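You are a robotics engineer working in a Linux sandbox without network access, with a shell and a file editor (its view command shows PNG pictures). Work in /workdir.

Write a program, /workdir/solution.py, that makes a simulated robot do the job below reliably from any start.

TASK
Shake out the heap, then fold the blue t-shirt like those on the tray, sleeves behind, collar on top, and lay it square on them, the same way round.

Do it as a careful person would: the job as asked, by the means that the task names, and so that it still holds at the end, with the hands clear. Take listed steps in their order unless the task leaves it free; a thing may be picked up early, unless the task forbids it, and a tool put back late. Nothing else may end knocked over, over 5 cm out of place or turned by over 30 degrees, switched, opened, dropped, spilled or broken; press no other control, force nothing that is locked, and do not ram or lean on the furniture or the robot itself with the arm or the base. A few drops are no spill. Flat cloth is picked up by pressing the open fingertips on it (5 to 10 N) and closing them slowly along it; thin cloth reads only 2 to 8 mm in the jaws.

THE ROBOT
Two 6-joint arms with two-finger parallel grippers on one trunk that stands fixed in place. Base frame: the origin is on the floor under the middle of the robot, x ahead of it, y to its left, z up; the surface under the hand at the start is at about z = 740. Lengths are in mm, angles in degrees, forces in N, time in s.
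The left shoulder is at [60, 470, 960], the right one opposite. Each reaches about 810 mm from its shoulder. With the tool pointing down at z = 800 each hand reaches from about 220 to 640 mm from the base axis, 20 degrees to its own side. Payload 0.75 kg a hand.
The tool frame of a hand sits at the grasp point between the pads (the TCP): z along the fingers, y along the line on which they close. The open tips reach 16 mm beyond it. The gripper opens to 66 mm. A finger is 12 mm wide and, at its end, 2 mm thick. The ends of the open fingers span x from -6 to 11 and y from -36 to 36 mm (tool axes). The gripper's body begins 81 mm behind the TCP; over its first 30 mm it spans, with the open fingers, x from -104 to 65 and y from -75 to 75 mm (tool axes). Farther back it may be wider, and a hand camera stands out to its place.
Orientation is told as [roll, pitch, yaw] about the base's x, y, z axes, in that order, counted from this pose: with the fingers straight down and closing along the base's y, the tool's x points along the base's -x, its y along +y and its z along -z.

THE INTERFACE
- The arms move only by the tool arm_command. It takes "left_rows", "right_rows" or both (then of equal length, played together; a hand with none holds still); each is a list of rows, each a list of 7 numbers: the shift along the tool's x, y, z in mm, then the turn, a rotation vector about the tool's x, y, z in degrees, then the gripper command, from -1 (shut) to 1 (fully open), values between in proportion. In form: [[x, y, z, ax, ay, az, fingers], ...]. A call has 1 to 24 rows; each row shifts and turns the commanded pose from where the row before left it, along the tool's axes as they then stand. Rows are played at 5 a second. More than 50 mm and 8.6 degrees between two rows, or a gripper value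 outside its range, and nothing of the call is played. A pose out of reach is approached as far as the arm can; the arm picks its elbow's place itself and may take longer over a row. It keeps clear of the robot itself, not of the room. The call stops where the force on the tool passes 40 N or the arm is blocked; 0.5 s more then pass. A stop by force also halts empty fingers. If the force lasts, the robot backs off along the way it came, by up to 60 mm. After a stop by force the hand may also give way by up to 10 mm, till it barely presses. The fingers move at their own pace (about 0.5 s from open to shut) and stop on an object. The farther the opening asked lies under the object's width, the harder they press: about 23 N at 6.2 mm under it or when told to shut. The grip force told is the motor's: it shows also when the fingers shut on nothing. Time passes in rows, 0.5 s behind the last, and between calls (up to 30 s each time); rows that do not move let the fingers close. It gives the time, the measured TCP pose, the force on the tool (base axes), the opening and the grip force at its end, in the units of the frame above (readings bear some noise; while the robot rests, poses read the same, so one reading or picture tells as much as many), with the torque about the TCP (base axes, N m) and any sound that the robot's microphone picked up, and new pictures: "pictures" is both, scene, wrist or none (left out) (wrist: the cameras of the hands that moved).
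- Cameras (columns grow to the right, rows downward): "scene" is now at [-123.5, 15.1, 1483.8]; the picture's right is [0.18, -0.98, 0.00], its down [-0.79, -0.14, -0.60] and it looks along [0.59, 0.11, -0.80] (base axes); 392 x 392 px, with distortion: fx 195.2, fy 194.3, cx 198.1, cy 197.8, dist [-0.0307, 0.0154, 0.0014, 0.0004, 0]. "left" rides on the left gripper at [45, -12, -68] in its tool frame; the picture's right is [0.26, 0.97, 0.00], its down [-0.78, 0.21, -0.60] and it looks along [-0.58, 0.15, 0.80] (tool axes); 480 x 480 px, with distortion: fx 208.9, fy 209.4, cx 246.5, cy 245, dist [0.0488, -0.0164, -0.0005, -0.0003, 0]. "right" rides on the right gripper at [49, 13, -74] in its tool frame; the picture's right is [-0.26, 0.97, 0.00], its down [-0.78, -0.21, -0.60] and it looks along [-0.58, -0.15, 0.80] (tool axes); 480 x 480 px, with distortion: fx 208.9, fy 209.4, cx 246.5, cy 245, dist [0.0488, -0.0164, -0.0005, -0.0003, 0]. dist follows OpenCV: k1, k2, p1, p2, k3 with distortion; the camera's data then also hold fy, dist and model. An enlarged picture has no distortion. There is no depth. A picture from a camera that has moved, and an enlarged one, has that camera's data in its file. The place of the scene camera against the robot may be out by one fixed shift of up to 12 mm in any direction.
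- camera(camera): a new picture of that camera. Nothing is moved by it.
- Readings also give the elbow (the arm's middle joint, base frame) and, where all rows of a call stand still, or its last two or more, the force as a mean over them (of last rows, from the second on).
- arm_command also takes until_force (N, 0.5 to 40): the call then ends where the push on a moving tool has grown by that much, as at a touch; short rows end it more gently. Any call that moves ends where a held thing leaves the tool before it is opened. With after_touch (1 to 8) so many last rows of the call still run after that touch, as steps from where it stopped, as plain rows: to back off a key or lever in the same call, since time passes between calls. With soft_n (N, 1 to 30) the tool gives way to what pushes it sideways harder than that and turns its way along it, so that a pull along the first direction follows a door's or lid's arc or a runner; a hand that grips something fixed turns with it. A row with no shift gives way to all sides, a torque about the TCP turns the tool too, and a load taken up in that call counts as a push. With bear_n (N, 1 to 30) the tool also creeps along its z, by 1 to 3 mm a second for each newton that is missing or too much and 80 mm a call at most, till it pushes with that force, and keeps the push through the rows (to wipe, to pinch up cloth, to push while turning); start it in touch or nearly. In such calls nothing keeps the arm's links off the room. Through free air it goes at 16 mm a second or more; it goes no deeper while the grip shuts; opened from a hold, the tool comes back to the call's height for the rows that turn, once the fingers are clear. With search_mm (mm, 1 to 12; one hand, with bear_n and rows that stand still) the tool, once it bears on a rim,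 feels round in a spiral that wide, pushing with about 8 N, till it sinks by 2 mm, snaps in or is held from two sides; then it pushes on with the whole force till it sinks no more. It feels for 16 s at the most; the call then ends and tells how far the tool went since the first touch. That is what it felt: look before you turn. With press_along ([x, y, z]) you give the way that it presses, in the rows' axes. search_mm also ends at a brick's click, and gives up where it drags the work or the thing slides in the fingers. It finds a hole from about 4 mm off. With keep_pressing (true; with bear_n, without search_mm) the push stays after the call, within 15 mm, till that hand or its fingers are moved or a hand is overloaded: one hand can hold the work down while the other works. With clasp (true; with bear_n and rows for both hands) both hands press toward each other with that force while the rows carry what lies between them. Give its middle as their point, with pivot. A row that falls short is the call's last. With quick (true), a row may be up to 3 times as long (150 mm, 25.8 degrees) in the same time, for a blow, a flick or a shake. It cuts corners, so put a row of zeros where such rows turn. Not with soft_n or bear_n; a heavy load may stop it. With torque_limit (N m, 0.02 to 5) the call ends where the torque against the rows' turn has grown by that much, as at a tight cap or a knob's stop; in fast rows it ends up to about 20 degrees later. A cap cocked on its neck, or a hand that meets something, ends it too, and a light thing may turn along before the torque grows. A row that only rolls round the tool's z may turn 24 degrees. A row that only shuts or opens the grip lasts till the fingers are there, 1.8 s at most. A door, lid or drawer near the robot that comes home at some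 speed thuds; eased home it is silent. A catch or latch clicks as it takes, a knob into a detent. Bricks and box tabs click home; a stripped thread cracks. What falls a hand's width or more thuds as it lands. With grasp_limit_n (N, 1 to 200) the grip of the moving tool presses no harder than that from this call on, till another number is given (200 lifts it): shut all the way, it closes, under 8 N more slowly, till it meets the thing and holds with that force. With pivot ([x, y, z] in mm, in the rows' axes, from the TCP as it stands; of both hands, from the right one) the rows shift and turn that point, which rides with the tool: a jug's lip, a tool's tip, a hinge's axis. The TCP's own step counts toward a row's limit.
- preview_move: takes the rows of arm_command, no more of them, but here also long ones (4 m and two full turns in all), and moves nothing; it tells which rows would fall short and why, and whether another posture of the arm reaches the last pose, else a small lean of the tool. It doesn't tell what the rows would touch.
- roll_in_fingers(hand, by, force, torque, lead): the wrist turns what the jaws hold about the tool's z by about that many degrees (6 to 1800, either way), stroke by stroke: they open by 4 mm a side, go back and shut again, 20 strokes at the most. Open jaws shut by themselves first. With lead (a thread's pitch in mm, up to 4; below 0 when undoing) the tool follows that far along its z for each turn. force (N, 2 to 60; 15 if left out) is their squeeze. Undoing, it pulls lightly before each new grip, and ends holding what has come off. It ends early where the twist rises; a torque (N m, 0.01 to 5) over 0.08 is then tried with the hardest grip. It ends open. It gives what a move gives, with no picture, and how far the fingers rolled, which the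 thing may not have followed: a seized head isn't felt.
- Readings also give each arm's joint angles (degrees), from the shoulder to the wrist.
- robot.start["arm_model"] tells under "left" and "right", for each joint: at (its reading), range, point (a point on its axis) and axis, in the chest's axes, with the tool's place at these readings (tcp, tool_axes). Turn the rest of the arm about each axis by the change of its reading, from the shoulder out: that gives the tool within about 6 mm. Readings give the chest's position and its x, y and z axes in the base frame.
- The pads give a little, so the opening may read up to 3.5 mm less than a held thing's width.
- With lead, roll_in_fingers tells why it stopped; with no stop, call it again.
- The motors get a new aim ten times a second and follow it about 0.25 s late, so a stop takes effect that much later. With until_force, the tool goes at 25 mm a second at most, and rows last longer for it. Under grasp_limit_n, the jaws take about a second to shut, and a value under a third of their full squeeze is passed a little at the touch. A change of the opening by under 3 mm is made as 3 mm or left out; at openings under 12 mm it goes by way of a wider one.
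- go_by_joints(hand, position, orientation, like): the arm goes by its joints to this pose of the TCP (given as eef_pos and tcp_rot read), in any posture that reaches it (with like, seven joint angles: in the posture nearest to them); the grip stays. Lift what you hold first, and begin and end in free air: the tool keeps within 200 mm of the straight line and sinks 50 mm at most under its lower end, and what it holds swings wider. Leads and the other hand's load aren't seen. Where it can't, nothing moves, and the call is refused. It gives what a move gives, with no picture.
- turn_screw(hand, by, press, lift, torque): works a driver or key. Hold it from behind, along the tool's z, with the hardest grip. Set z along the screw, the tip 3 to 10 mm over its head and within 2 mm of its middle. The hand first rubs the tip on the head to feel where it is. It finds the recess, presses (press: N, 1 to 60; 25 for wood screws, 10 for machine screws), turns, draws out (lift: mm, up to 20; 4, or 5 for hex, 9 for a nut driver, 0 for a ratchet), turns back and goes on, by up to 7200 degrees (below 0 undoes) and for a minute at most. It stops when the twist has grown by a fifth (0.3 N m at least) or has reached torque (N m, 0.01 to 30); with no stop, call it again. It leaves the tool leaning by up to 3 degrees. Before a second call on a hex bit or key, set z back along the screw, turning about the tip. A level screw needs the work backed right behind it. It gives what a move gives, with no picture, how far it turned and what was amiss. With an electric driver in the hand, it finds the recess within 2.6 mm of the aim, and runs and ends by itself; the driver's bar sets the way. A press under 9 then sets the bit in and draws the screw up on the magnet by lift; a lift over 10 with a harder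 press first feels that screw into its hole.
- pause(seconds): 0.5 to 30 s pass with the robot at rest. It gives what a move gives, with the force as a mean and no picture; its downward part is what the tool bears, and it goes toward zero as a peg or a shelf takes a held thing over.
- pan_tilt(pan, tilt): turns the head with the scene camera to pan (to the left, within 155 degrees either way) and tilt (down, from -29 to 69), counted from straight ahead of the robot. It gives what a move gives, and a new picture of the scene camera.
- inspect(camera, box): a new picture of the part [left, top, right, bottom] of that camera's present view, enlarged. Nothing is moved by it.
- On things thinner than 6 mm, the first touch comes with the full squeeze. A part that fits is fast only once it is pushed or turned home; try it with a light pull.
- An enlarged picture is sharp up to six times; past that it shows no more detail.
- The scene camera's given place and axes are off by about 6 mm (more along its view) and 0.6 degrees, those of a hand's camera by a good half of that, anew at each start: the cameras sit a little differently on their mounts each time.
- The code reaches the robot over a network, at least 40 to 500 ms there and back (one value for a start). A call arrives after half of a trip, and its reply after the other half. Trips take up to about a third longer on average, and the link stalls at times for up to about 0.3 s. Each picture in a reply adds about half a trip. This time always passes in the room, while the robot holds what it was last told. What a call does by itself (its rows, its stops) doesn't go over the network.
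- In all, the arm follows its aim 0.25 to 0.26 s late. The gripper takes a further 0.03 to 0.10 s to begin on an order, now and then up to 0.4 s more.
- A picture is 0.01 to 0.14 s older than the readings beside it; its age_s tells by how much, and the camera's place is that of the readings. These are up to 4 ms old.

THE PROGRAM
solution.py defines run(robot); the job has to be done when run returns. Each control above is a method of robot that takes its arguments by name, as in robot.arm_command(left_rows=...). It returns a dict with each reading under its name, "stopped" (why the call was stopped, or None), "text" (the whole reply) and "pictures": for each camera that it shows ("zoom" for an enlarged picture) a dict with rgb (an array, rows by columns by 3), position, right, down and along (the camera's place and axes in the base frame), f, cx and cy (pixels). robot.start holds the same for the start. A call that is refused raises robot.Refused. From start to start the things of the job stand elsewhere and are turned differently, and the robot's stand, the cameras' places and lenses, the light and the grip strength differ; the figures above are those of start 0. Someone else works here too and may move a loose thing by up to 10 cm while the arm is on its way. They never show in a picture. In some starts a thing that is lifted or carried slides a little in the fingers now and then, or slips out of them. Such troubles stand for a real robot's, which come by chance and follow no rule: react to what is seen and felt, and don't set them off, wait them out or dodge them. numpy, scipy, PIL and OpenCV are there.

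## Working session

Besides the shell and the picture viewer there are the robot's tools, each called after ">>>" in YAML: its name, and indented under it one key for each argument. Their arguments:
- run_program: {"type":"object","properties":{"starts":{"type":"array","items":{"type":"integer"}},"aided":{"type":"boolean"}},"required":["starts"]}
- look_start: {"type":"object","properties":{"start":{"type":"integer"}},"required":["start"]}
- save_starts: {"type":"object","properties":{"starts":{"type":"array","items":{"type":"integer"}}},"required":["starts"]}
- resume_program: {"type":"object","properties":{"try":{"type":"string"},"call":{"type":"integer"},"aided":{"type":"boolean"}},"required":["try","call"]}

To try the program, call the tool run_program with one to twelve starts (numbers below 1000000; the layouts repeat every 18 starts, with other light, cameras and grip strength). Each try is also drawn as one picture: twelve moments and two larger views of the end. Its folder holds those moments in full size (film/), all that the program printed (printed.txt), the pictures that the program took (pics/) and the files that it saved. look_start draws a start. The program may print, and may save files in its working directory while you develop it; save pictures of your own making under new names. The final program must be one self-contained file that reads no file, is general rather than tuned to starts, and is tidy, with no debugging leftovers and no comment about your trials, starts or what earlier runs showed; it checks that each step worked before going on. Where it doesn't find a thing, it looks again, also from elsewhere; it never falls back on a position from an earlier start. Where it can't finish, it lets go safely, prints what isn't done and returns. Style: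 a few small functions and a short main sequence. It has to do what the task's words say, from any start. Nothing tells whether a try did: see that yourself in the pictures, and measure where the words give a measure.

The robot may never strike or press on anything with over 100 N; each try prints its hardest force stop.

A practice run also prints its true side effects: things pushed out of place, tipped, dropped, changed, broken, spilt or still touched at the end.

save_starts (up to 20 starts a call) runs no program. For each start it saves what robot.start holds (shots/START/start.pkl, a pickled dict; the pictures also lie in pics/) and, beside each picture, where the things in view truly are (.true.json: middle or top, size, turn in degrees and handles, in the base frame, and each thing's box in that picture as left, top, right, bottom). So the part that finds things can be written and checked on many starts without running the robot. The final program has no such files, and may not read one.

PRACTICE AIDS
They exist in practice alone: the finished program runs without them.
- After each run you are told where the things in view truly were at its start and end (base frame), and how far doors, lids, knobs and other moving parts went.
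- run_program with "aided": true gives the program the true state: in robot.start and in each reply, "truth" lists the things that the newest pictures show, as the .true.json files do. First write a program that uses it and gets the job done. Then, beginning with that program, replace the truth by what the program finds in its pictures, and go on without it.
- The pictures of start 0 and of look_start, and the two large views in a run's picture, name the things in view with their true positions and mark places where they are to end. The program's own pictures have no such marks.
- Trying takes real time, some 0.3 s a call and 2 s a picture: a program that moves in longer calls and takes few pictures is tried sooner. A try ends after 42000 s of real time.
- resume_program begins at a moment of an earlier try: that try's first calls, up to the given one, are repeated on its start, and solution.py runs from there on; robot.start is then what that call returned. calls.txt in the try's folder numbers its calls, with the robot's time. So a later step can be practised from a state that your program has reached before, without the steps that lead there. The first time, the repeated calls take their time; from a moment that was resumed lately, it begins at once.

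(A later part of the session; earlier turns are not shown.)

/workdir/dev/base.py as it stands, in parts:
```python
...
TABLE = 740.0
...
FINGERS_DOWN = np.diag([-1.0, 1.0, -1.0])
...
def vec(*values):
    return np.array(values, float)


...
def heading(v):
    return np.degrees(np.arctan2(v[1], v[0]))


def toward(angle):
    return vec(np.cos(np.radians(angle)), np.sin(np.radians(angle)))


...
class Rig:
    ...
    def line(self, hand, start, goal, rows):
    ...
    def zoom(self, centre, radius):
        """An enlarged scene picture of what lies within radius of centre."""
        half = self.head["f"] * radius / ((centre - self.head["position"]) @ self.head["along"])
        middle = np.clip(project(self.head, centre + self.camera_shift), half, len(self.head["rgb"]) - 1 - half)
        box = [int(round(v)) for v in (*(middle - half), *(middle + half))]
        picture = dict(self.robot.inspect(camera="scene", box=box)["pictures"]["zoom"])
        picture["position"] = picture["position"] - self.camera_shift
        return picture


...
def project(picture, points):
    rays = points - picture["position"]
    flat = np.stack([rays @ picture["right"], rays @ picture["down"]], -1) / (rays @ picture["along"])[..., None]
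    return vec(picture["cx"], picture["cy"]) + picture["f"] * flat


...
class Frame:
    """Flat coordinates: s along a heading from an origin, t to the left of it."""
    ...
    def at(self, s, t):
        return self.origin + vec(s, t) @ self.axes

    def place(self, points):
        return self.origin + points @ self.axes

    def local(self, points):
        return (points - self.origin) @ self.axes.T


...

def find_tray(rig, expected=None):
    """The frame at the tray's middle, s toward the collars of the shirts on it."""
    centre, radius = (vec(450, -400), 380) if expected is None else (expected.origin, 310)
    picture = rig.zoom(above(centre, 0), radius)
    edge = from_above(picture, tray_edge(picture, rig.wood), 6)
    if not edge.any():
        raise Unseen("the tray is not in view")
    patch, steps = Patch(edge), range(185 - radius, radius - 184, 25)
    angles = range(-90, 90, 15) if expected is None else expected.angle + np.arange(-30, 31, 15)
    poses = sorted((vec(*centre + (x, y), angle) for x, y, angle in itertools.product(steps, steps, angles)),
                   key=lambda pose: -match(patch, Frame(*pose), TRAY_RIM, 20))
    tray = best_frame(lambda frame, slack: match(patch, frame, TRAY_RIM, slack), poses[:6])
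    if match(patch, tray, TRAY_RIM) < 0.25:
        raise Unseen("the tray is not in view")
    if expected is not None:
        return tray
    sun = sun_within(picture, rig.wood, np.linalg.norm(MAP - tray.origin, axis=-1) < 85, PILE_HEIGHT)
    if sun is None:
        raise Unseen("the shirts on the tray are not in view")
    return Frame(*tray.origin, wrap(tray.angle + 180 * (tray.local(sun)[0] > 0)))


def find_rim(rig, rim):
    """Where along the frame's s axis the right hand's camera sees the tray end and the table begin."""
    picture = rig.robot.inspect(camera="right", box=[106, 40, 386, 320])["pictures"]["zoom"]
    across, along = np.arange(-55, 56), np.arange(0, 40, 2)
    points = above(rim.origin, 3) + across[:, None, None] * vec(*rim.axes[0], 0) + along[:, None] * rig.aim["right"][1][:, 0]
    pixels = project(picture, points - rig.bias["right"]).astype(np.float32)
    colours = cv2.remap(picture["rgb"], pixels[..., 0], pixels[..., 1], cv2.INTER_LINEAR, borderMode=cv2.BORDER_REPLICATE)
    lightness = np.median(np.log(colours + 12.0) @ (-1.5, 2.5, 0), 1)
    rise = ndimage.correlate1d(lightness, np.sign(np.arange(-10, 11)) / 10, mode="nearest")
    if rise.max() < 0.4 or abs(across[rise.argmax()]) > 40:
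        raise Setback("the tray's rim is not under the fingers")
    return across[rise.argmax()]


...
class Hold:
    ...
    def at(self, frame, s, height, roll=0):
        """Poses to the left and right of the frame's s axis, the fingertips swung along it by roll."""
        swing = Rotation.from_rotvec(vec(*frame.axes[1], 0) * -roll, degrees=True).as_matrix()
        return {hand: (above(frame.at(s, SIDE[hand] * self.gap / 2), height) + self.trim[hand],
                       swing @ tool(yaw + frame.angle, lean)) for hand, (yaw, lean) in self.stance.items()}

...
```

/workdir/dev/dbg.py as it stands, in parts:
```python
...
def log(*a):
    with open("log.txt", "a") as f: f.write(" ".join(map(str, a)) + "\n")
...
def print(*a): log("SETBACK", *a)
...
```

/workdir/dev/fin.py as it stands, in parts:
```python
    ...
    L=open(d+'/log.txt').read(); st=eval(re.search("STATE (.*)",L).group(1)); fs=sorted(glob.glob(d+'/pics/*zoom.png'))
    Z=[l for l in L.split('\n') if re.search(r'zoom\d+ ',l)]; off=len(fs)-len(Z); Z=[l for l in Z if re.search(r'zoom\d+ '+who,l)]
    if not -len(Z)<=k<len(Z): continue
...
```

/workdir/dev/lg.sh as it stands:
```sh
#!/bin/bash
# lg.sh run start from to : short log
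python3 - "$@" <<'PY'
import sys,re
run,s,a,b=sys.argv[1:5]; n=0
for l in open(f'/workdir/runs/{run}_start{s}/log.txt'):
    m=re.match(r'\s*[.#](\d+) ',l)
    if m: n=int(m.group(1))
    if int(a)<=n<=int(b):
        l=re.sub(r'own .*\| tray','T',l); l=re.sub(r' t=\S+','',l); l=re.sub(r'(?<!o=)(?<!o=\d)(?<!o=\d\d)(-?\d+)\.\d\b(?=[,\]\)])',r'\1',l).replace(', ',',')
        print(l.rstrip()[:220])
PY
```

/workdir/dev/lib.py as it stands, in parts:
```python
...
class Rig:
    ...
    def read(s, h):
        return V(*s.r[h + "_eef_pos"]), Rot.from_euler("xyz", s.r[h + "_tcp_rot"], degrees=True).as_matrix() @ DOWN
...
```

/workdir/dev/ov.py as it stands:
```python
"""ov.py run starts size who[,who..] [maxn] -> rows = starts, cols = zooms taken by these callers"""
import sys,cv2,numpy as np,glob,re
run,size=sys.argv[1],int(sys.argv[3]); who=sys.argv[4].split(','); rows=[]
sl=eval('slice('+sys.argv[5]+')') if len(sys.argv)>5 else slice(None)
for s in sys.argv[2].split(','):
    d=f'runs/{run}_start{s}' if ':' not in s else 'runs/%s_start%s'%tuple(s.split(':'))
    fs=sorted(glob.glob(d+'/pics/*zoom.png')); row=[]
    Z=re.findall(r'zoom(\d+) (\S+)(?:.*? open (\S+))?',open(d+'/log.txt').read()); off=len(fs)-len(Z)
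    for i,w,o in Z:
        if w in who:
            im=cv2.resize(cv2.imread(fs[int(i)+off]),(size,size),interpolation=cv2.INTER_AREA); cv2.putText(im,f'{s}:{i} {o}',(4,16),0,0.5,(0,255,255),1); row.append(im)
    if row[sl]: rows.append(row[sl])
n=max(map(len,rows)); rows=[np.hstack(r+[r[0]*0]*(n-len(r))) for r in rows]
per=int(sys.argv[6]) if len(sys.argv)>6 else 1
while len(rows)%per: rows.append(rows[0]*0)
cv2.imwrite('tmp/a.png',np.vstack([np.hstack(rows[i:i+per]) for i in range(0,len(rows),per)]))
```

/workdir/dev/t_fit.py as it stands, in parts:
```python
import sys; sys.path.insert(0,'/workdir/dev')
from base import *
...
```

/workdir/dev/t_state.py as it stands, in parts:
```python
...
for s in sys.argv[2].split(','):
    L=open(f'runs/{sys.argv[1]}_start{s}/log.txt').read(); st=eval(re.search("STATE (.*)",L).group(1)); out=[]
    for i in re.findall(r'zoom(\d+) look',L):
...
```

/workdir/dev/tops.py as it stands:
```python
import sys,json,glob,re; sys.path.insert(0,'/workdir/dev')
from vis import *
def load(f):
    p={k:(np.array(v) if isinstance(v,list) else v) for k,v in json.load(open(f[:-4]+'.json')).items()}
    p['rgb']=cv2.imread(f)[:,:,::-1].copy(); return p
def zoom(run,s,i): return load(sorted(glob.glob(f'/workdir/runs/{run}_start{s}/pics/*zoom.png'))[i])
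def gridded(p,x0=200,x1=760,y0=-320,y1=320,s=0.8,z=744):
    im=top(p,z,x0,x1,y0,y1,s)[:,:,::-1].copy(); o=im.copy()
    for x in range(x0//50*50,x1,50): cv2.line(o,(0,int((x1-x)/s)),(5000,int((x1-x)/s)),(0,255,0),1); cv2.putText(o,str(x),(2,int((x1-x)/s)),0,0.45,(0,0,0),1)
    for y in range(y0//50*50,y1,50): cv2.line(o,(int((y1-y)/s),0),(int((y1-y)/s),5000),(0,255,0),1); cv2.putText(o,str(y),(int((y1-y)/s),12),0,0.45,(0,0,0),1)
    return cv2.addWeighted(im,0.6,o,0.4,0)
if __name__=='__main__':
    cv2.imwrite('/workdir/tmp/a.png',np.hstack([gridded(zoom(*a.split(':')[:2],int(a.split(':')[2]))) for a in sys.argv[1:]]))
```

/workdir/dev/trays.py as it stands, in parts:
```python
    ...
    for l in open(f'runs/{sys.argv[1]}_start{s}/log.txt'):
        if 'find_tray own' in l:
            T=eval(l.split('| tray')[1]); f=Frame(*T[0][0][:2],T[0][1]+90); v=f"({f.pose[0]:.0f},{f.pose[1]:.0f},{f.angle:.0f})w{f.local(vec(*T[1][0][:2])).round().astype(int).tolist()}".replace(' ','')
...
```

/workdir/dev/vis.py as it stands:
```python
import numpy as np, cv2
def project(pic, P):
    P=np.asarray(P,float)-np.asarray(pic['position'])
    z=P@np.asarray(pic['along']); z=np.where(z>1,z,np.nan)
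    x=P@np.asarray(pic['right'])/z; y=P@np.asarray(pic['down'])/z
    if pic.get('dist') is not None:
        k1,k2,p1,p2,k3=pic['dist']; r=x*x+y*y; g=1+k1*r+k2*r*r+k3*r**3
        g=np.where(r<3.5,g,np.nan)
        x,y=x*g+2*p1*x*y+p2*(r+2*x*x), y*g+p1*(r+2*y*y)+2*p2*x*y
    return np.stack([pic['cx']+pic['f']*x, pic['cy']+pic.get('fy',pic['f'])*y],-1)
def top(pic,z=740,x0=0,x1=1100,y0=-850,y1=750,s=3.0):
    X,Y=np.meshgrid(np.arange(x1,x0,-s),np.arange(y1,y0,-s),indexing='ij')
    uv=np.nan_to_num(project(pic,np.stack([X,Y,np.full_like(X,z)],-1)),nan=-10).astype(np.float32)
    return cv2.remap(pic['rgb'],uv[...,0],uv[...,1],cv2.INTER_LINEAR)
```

View /workdir/tmp/a.png

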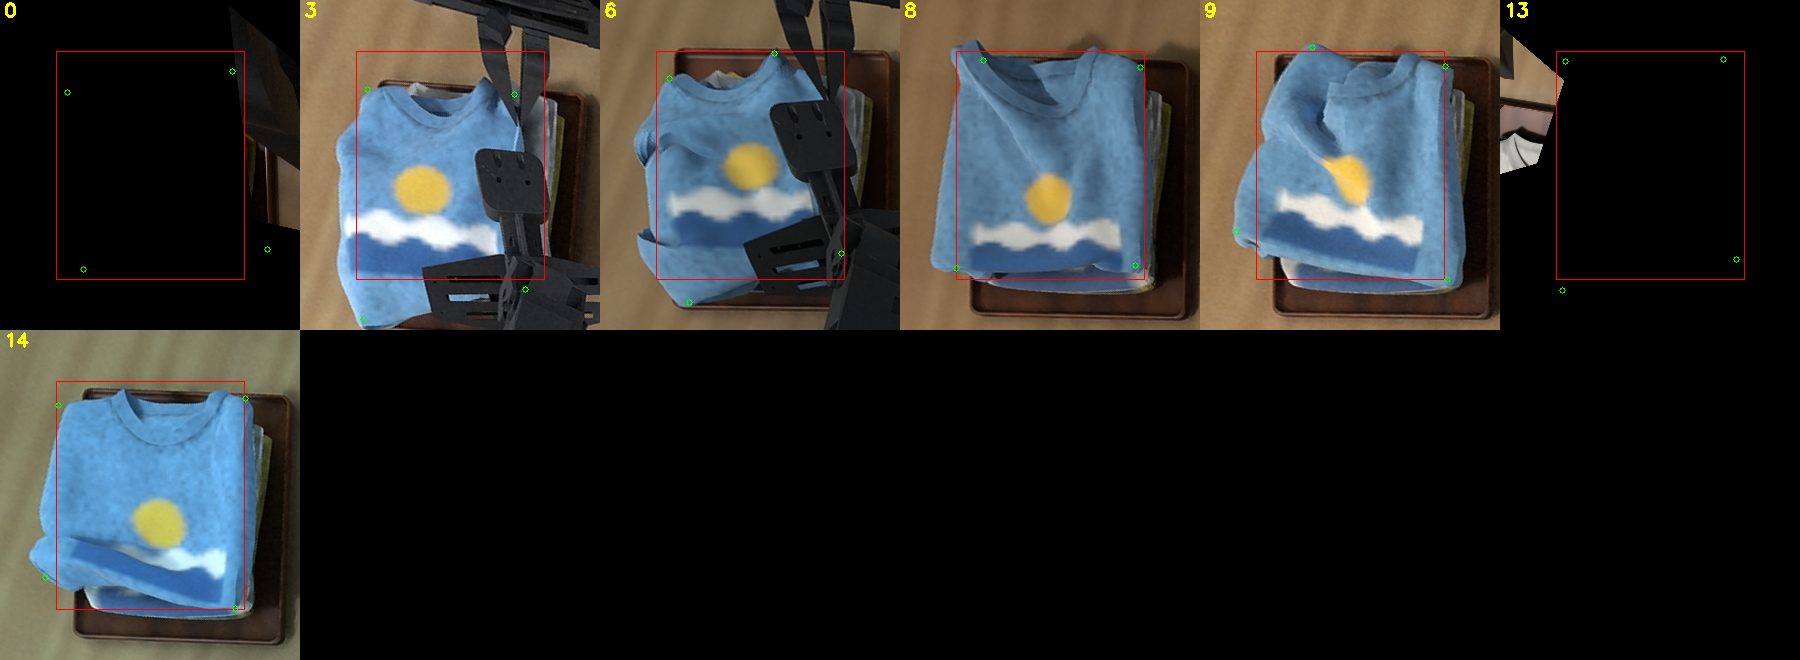

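```bash
cd /workdir
cat > dev/st.sh <<'EOF'
#!/bin/bash
python3 - $1 <<'PY'
import sys,re,glob,itertools
for d in sorted(glob.glob(f'/workdir/runs/{sys.argv[1]}_start*'),key=lambda d:int(re.findall(r'start(\d+)',d)[0])):
    ev=[]
    for l in open(d+'/log.txt'):
        w=l.split()
        if l.startswith('STEP') and w[1]!='lay_on_pile': ev.append((re.sub('lay_by_|fold_in_|fold_onto_|_by_side|lay_','',w[1]),w[3]))
        elif l.startswith(('SETBACK','GIVEUP','  misfit')): ev.append(('['+re.sub(r'SETBACK|Trying again:|misfit|a move was cut short|; the commanded.*|stopped in|the |[\[\]]','',l).strip()[:44]+']',''))
    out=[]
    for k,g in itertools.groupby(ev,key=lambda e:e[0]):
        g=list(g); out.append(k+('@'+g[0][1] if g[0][1] else '')+(f'x{len(g)}' if len(g)>1 else ''))
    print(d.split('start')[1]+':',' '.join(out)[:420])
PY
EOF
cat > dev/rims.py <<'EOF'
import sys,re; sys.path.insert(0,'/workdir/dev')
from base import *
def tip(l):
    p,r=[eval(x) for x in re.findall(r'\[.*?\]',l)[:2]]; A=Rotation.from_euler('xyz',r,degrees=True).as_matrix()@FINGERS_DOWN; return p+16*A[:,2]
I=lambda v:str(np.round(v).astype(int).tolist()).replace(' ','')
for s in sys.argv[2].split(','):
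    P=['']*4; n=0
    for l in open(f'runs/{sys.argv[1]}_start{s}/log.txt'):
        if 'find_tray own' in l and eval(l.split('| tray')[1]): T=eval(l.split('| tray')[1]); f=Frame(*T[0][0][:2],T[0][1]+90)
        if l.startswith('  find_tray'): F=Frame(*eval(l.split('F')[1]))
        if l.startswith('  find_rim'): S=float(l.split()[1]); F0=F
        if l.startswith('  .'):
            if ' bear r' in P[-1] and ' l [' not in l and 'bear' not in l and n<int(sys.argv[3]):
                n+=1; k=int(f.local(tip(l)[:2])[1]>70); q=lambda x:I([f.local(tip(x)[:2])[k],tip(x)[2]-740])
                print(s,l.split()[0],I(f.pose),'white',I(f.local(vec(*T[1][0][:2]))),'edge',I(f.local(F0.at(0,111+S) if k else F0.at(133+S,0))[k]),'tips',*[q(x) for x in P[-3:]+[l]],l.split('o=')[1].strip())
            P.append(l)
EOF
python3 dev/rims.py 019 3,6,7,8,13 5; grep -h STATE runs/019_start{3,6,7,8,13}/log.txt | python3 -c "
import sys,numpy as np
print([np.round(eval(l[6:])['bias']['right'][:2]).tolist() for l in sys.stdin])"; dev/lg.sh 019 0 85 100 | grep -v "^  \."; dev/lg.sh 019 14 100 125 | grep -v "^  \." | tail -12
```

```text
3 .62 [443,-434,23] white [-4,-5] edge 139 tips [146,24] [139,6] [139,4] [138,4] 5.9
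3 .151 [471,-201,-75] white [15,-10] edge 146 tips [153,23] [146,4] [146,4] [135,8] 0.0
3 .163 [472,-198,-74] white [15,-10] edge 147 tips [154,27] [145,6] [144,4] [134,9] 0.0
3 .175 [472,-200,-74] white [14,-10] edge 146 tips [152,25] [144,6] [144,4] [138,-1] 0.0
3 .187 [470,-187,-74] white [16,-10] edge 146 tips [151,25] [144,4] [144,4] [138,1] 0.0
6 .63 [504,-405,11] white [-5,-5] edge 113 tips [132,24] [117,5] [117,5] [115,4] 6.2
6 .80 [410,-381,10] white [-5,-5] edge 140 tips [149,25] [137,7] [136,3] [135,2] 6.2
6 .98 [465,-181,-67] white [-5,-4] edge 118 tips [122,30] [117,16] [116,16] [105,22] 0.0
6 .110 [466,-179,-67] white [-13,-5] edge 150 tips [149,29] [143,10] [141,3] [136,1] 6.4
6 .158 [470,-201,-72] white [-12,-5] edge 117 tips [127,24] [120,15] [120,16] [106,22] 0.0
7 .62 [390,-464,7] white [-6,-4] edge 138 tips [137,10] [138,5] [138,5] [138,3] 6.0
7 .103 [474,-188,-75] white [-4,-4] edge 117 tips [126,26] [119,17] [118,18] [105,23] 0.0
7 .115 [476,-183,-75] white [-13,-4] edge 112 tips [112,34] [109,29] [107,28] [107,25] 0.0
7 .127 [478,-182,-75] white [-16,-5] edge 109 tips [113,27] [108,17] [108,18] [101,23] 0.0
7 .139 [482,-178,-74] white [-20,-5] edge 147 tips [149,28] [139,10] [137,4] [134,2] 6.5
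8 .63 [365,-416,2] white [-5,-4] edge 134 tips [135,16] [135,7] [135,7] [134,5] 6.4
8 .106 [471,-194,-76] white [-3,-4] edge 142 tips [149,27] [139,7] [138,2] [131,-3] 0.0
8 .118 [468,-176,-76] white [1,-5] edge 142 tips [145,25] [139,5] [138,1] [127,7] 0.0
8 .130 [468,-173,-75] white [3,-6] edge 142 tips [147,27] [138,6] [137,2] [133,1] 6.6
8 .148 [349,-388,-11] white [-4,-6] edge 134 tips [138,18] [135,6] [135,6] [134,5] 6.4
13 .63 [407,-444,-18] white [-5,-5] edge 140 tips [145,19] [142,8] [142,8] [142,8] 5.9
13 .111 [468,-186,-73] white [-6,-3] edge 112 tips [124,27] [121,19] [120,19] [110,25] 0.0
13 .123 [469,-185,-73] white [-11,-4] edge 109 tips [119,29] [116,19] [116,19] [110,24] 0.0
13 .135 [471,-186,-73] white [-14,-5] edge 146 tips [157,30] [148,10] [146,6] [136,11] 0.0
13 .147 [471,-186,-73] white [-14,-5] edge 146 tips [155,25] [148,6] [148,6] [146,3] 0.0
[[0.0, 0.0], [1.0, -6.0], [3.0, -5.0], [1.0, -1.0], [1.0, 4.0]]
#85 zoom19 look_at_pile T [([446,-175,746],-72),([443,-180,776],-71)]
  misfit [0,-20,-11,-10,-6,-3,-3]
#86 zoom20 find_tray T [([446,-175,746],-72),([443,-180,776],-71)]
  find_tray F[461,-204,-79]
SETBACK Trying again: the t-shirt does not come to lie square on the pile
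#97 zoom21 look T [([446,-175,746],-72),([443,-180,776],-71)]
#98 zoom22 find_tray T [([446,-175,746],-72),([443,-180,776],-71)]
  find_tray F[477,-197,-72]
#99 zoom23 find_tray T [([446,-175,746],-72),([443,-180,776],-71)]
  find_tray F[476,-198,-72]
  find_tray F[376,-413,105]
#115 !! None ['right hand out of reach,approached as far as the arm can: row 6 (row 6: joint 6 at its end (1 is at the shoulder); short by 32.0 mm and 18.0 degrees)']
SETBACK Trying again: a move was cut short (out of reach)
#119 zoom30 find_tray T [([349,-393,746],-74),([346,-399,776],-72)]
  find_tray F[376,-413,105]
#120 !! None ['right hand out of reach,approached as far as the arm can: row 6 (row 6: joint 6 at its end (1 is at the shoulder); short by 31.0 mm and 18.0 degrees)']
SETBACK Trying again: a move was cut short (out of reach)
#124 zoom31 find_tray T [([349,-393,746],-74),([346,-399,776],-72)]
  find_tray F[376,-413,105]
SETBACK Trying again: the tray could not be slid into place
#125 zoom32 find_tray T [([349,-393,746],-74),([346,-399,776],-72)]
  find_tray F[376,-412,105]
```

```bash
cd /workdir && dev/lg.sh 019 14 96 114 | grep -v "^  \." | cut -c1-100; ls runs/019_start13/pics | wc -l; grep -c "zoom[0-9]" runs/019_start13/log.txt; ls runs/019_start13/pics | tail -1; sed -i 's/off=len(fs)-len(Z)/off=max(0,len(fs)-len(Z))/; s/        if w in who:/        if w in who and int(i)+off<len(fs):/' dev/ov.py dev/fin.py; sed -i "s/off=len(fs)-len(re.findall(r'zoom\\\\d+ ',L))/off=0/" dev/half.py; python3 dev/ov.py 019 3,6,7,8,13,9 200 find_rim 0,4 2
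```

```text
#101 zoom25 find_tray T [([369,-321,746],-102),([364,-325,776],-101)]
  find_tray F[379,-326,-13]
#103 zoom26 find_tray T [([345,-349,746],-91),([340,-354,776],-89)]
  find_tray F[352,-354,-1]
#105 zoom27 find_tray T [([344,-369,746],-84),([341,-375,776],-83)]
  find_tray F[368,-396,96]
#109 zoom28 find_tray T [([349,-393,746],-74),([346,-399,776],-72)]
  find_tray F[376,-413,105]
#110 !! None ['right hand out of reach,approached as far as the arm can: row 6 (row 6: joint 6 at it
SETBACK Trying again: a move was cut short (out of reach)
#114 zoom29 find_tray T [([349,-393,746],-74),([346,-399,776],-72)]
  find_tray F[376,-413,105]
744
368
997_zoom.pngTraceback (most recent call last):
  File "/workdir/dev/ov.py", line 13, in <module>
    n=max(map(len,rows)); rows=[np.hstack(r+[r[0]*0]*(n-len(r))) for r in rows]
ValueError: max() iterable argument is empty
```

View /workdir/tmp/a.png

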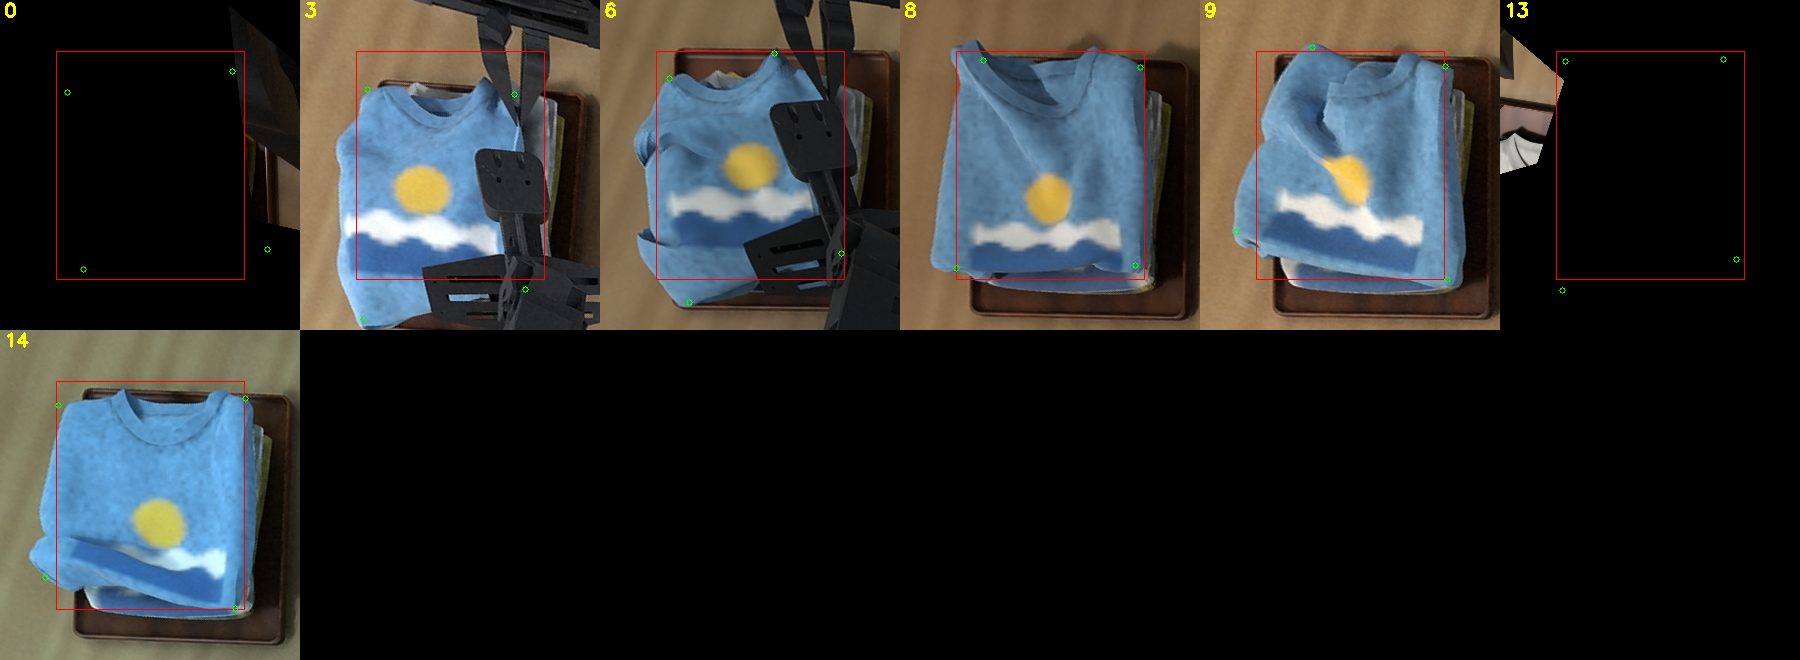

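```bash
cd /workdir && rm tmp/a.png; sed -i "s#sorted(glob.glob(d+'/pics/\*zoom.png'))#sorted(glob.glob(d+'/pics/*zoom.png'),key=lambda f:(len(f),f))#" dev/*.py; python3 dev/ov.py 019 3,6,7,8,13,9 200 g 0,4 2
```

```text
(no output)
```

View /workdir/tmp/a.png

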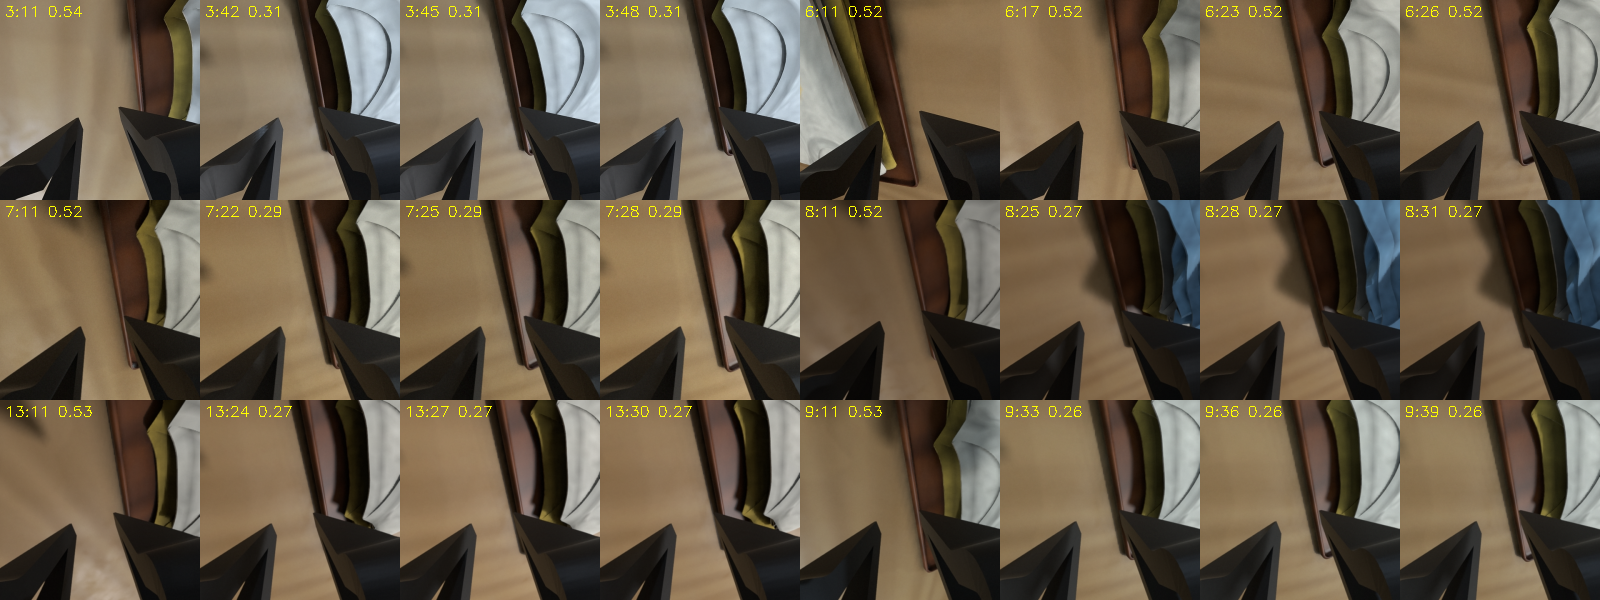

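```bash
cd /workdir && cat > dev/t_rim.py <<'EOF'
import sys; sys.path.insert(0,'/workdir/dev')
from base import *
from tops import load
import re,glob
def edge(picture, rim, ahead):
    across = np.arange(-55, 56)
    points = rim.origin + across[:, None, None] * rim.axes[0] + np.arange(0, 40, 1) [:, None]* ahead
    pixels = project(picture, np.dstack([points, np.full(points.shape[:2], TABLE+3)])).astype(np.float32)
    colours=cv2.remap(picture["rgb"], pixels, None, cv2.INTER_LINEAR, borderMode=cv2.BORDER_REPLICATE)
    red = ndimage.uniform_filter1d(np.log(colours.mean(1) + 4) @ (1, -1.5, 0.5),3)
    red-=np.median(red[-15:])
    ok=red > 0.1
    return (across[ok].max() if ok.any() else -55), red, colours
rows=[]
for d in sorted(glob.glob('runs/%s*'%sys.argv[1])):
    L=open(d+'/log.txt').read(); fs=sorted(glob.glob(d+'/pics/*zoom.png'),key=lambda f:(len(f),f)); out=[]
    for k,(i,T) in enumerate(re.findall(r'zoom(\d+) g .*\| tray (.*)\n',L)[:14]):
        T=eval(T); p=load(fs[int(i)]); f=Frame(*T[0][0][:2],T[0][1]+90); spot=vec(0,111) if f.local(p['position'][:2])[1]>120 else vec(133,0)
        rim=Frame(*f.place(spot),f.angle+heading(spot)); e,red,c=edge(p,rim,-toward(f.angle+90-heading(spot)))
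        out.append(f"{'L' if spot[1] else 'P' if f.angle<-50 else 'H'}{e+spot.max():.0f}")
        if k<4:
            im=np.zeros((100,333,3),np.uint8); im[:30]=cv2.resize(c.transpose(1,0,2)[:,:,::-1].copy(),(333,30)); cv2.line(im,(0,75),(333,75),(90,90,90)); cv2.line(im,(177,0),(177,100),(90,90,90)); cv2.polylines(im,[np.c_[np.arange(111)*3,75-red*100].astype(np.int32)],False,(0,255,0)); cv2.putText(im,d[14:]+out[-1],(240,50),0,0.45,(0,255,255)); rows.append(im)
    if out: print(d[9:],*out)
while len(rows)%5: rows.append(rows[0]*0)
cv2.imwrite('tmp/a.png',np.vstack([np.hstack(rows[i:i+5]) for i in range(0,len(rows),5)]))
EOF
python3 dev/t_rim.py 019
```

```text
start0 H78 H78 H78 H78 H78 H78 H78 H78 H78 H78 H78 H78 H78 H78
start13 H138 P142 P141 P142 P142 P141 P142 P142 P142 P142 P142 P141 P141 P142
start14 H134 P133
start3 H138 P139 P139 P139 P138 P139 P139 P138 P139 P139 P139 P139 P139 P139
start6 L119 H139 P138 P137 P139 P137 P137 H140 L120
start7 H134 P136 P136 P135 P135
start8 H131 P138 P139 P139 H131
start9 H136 P139 P137 P138 P138 P137 H136
```

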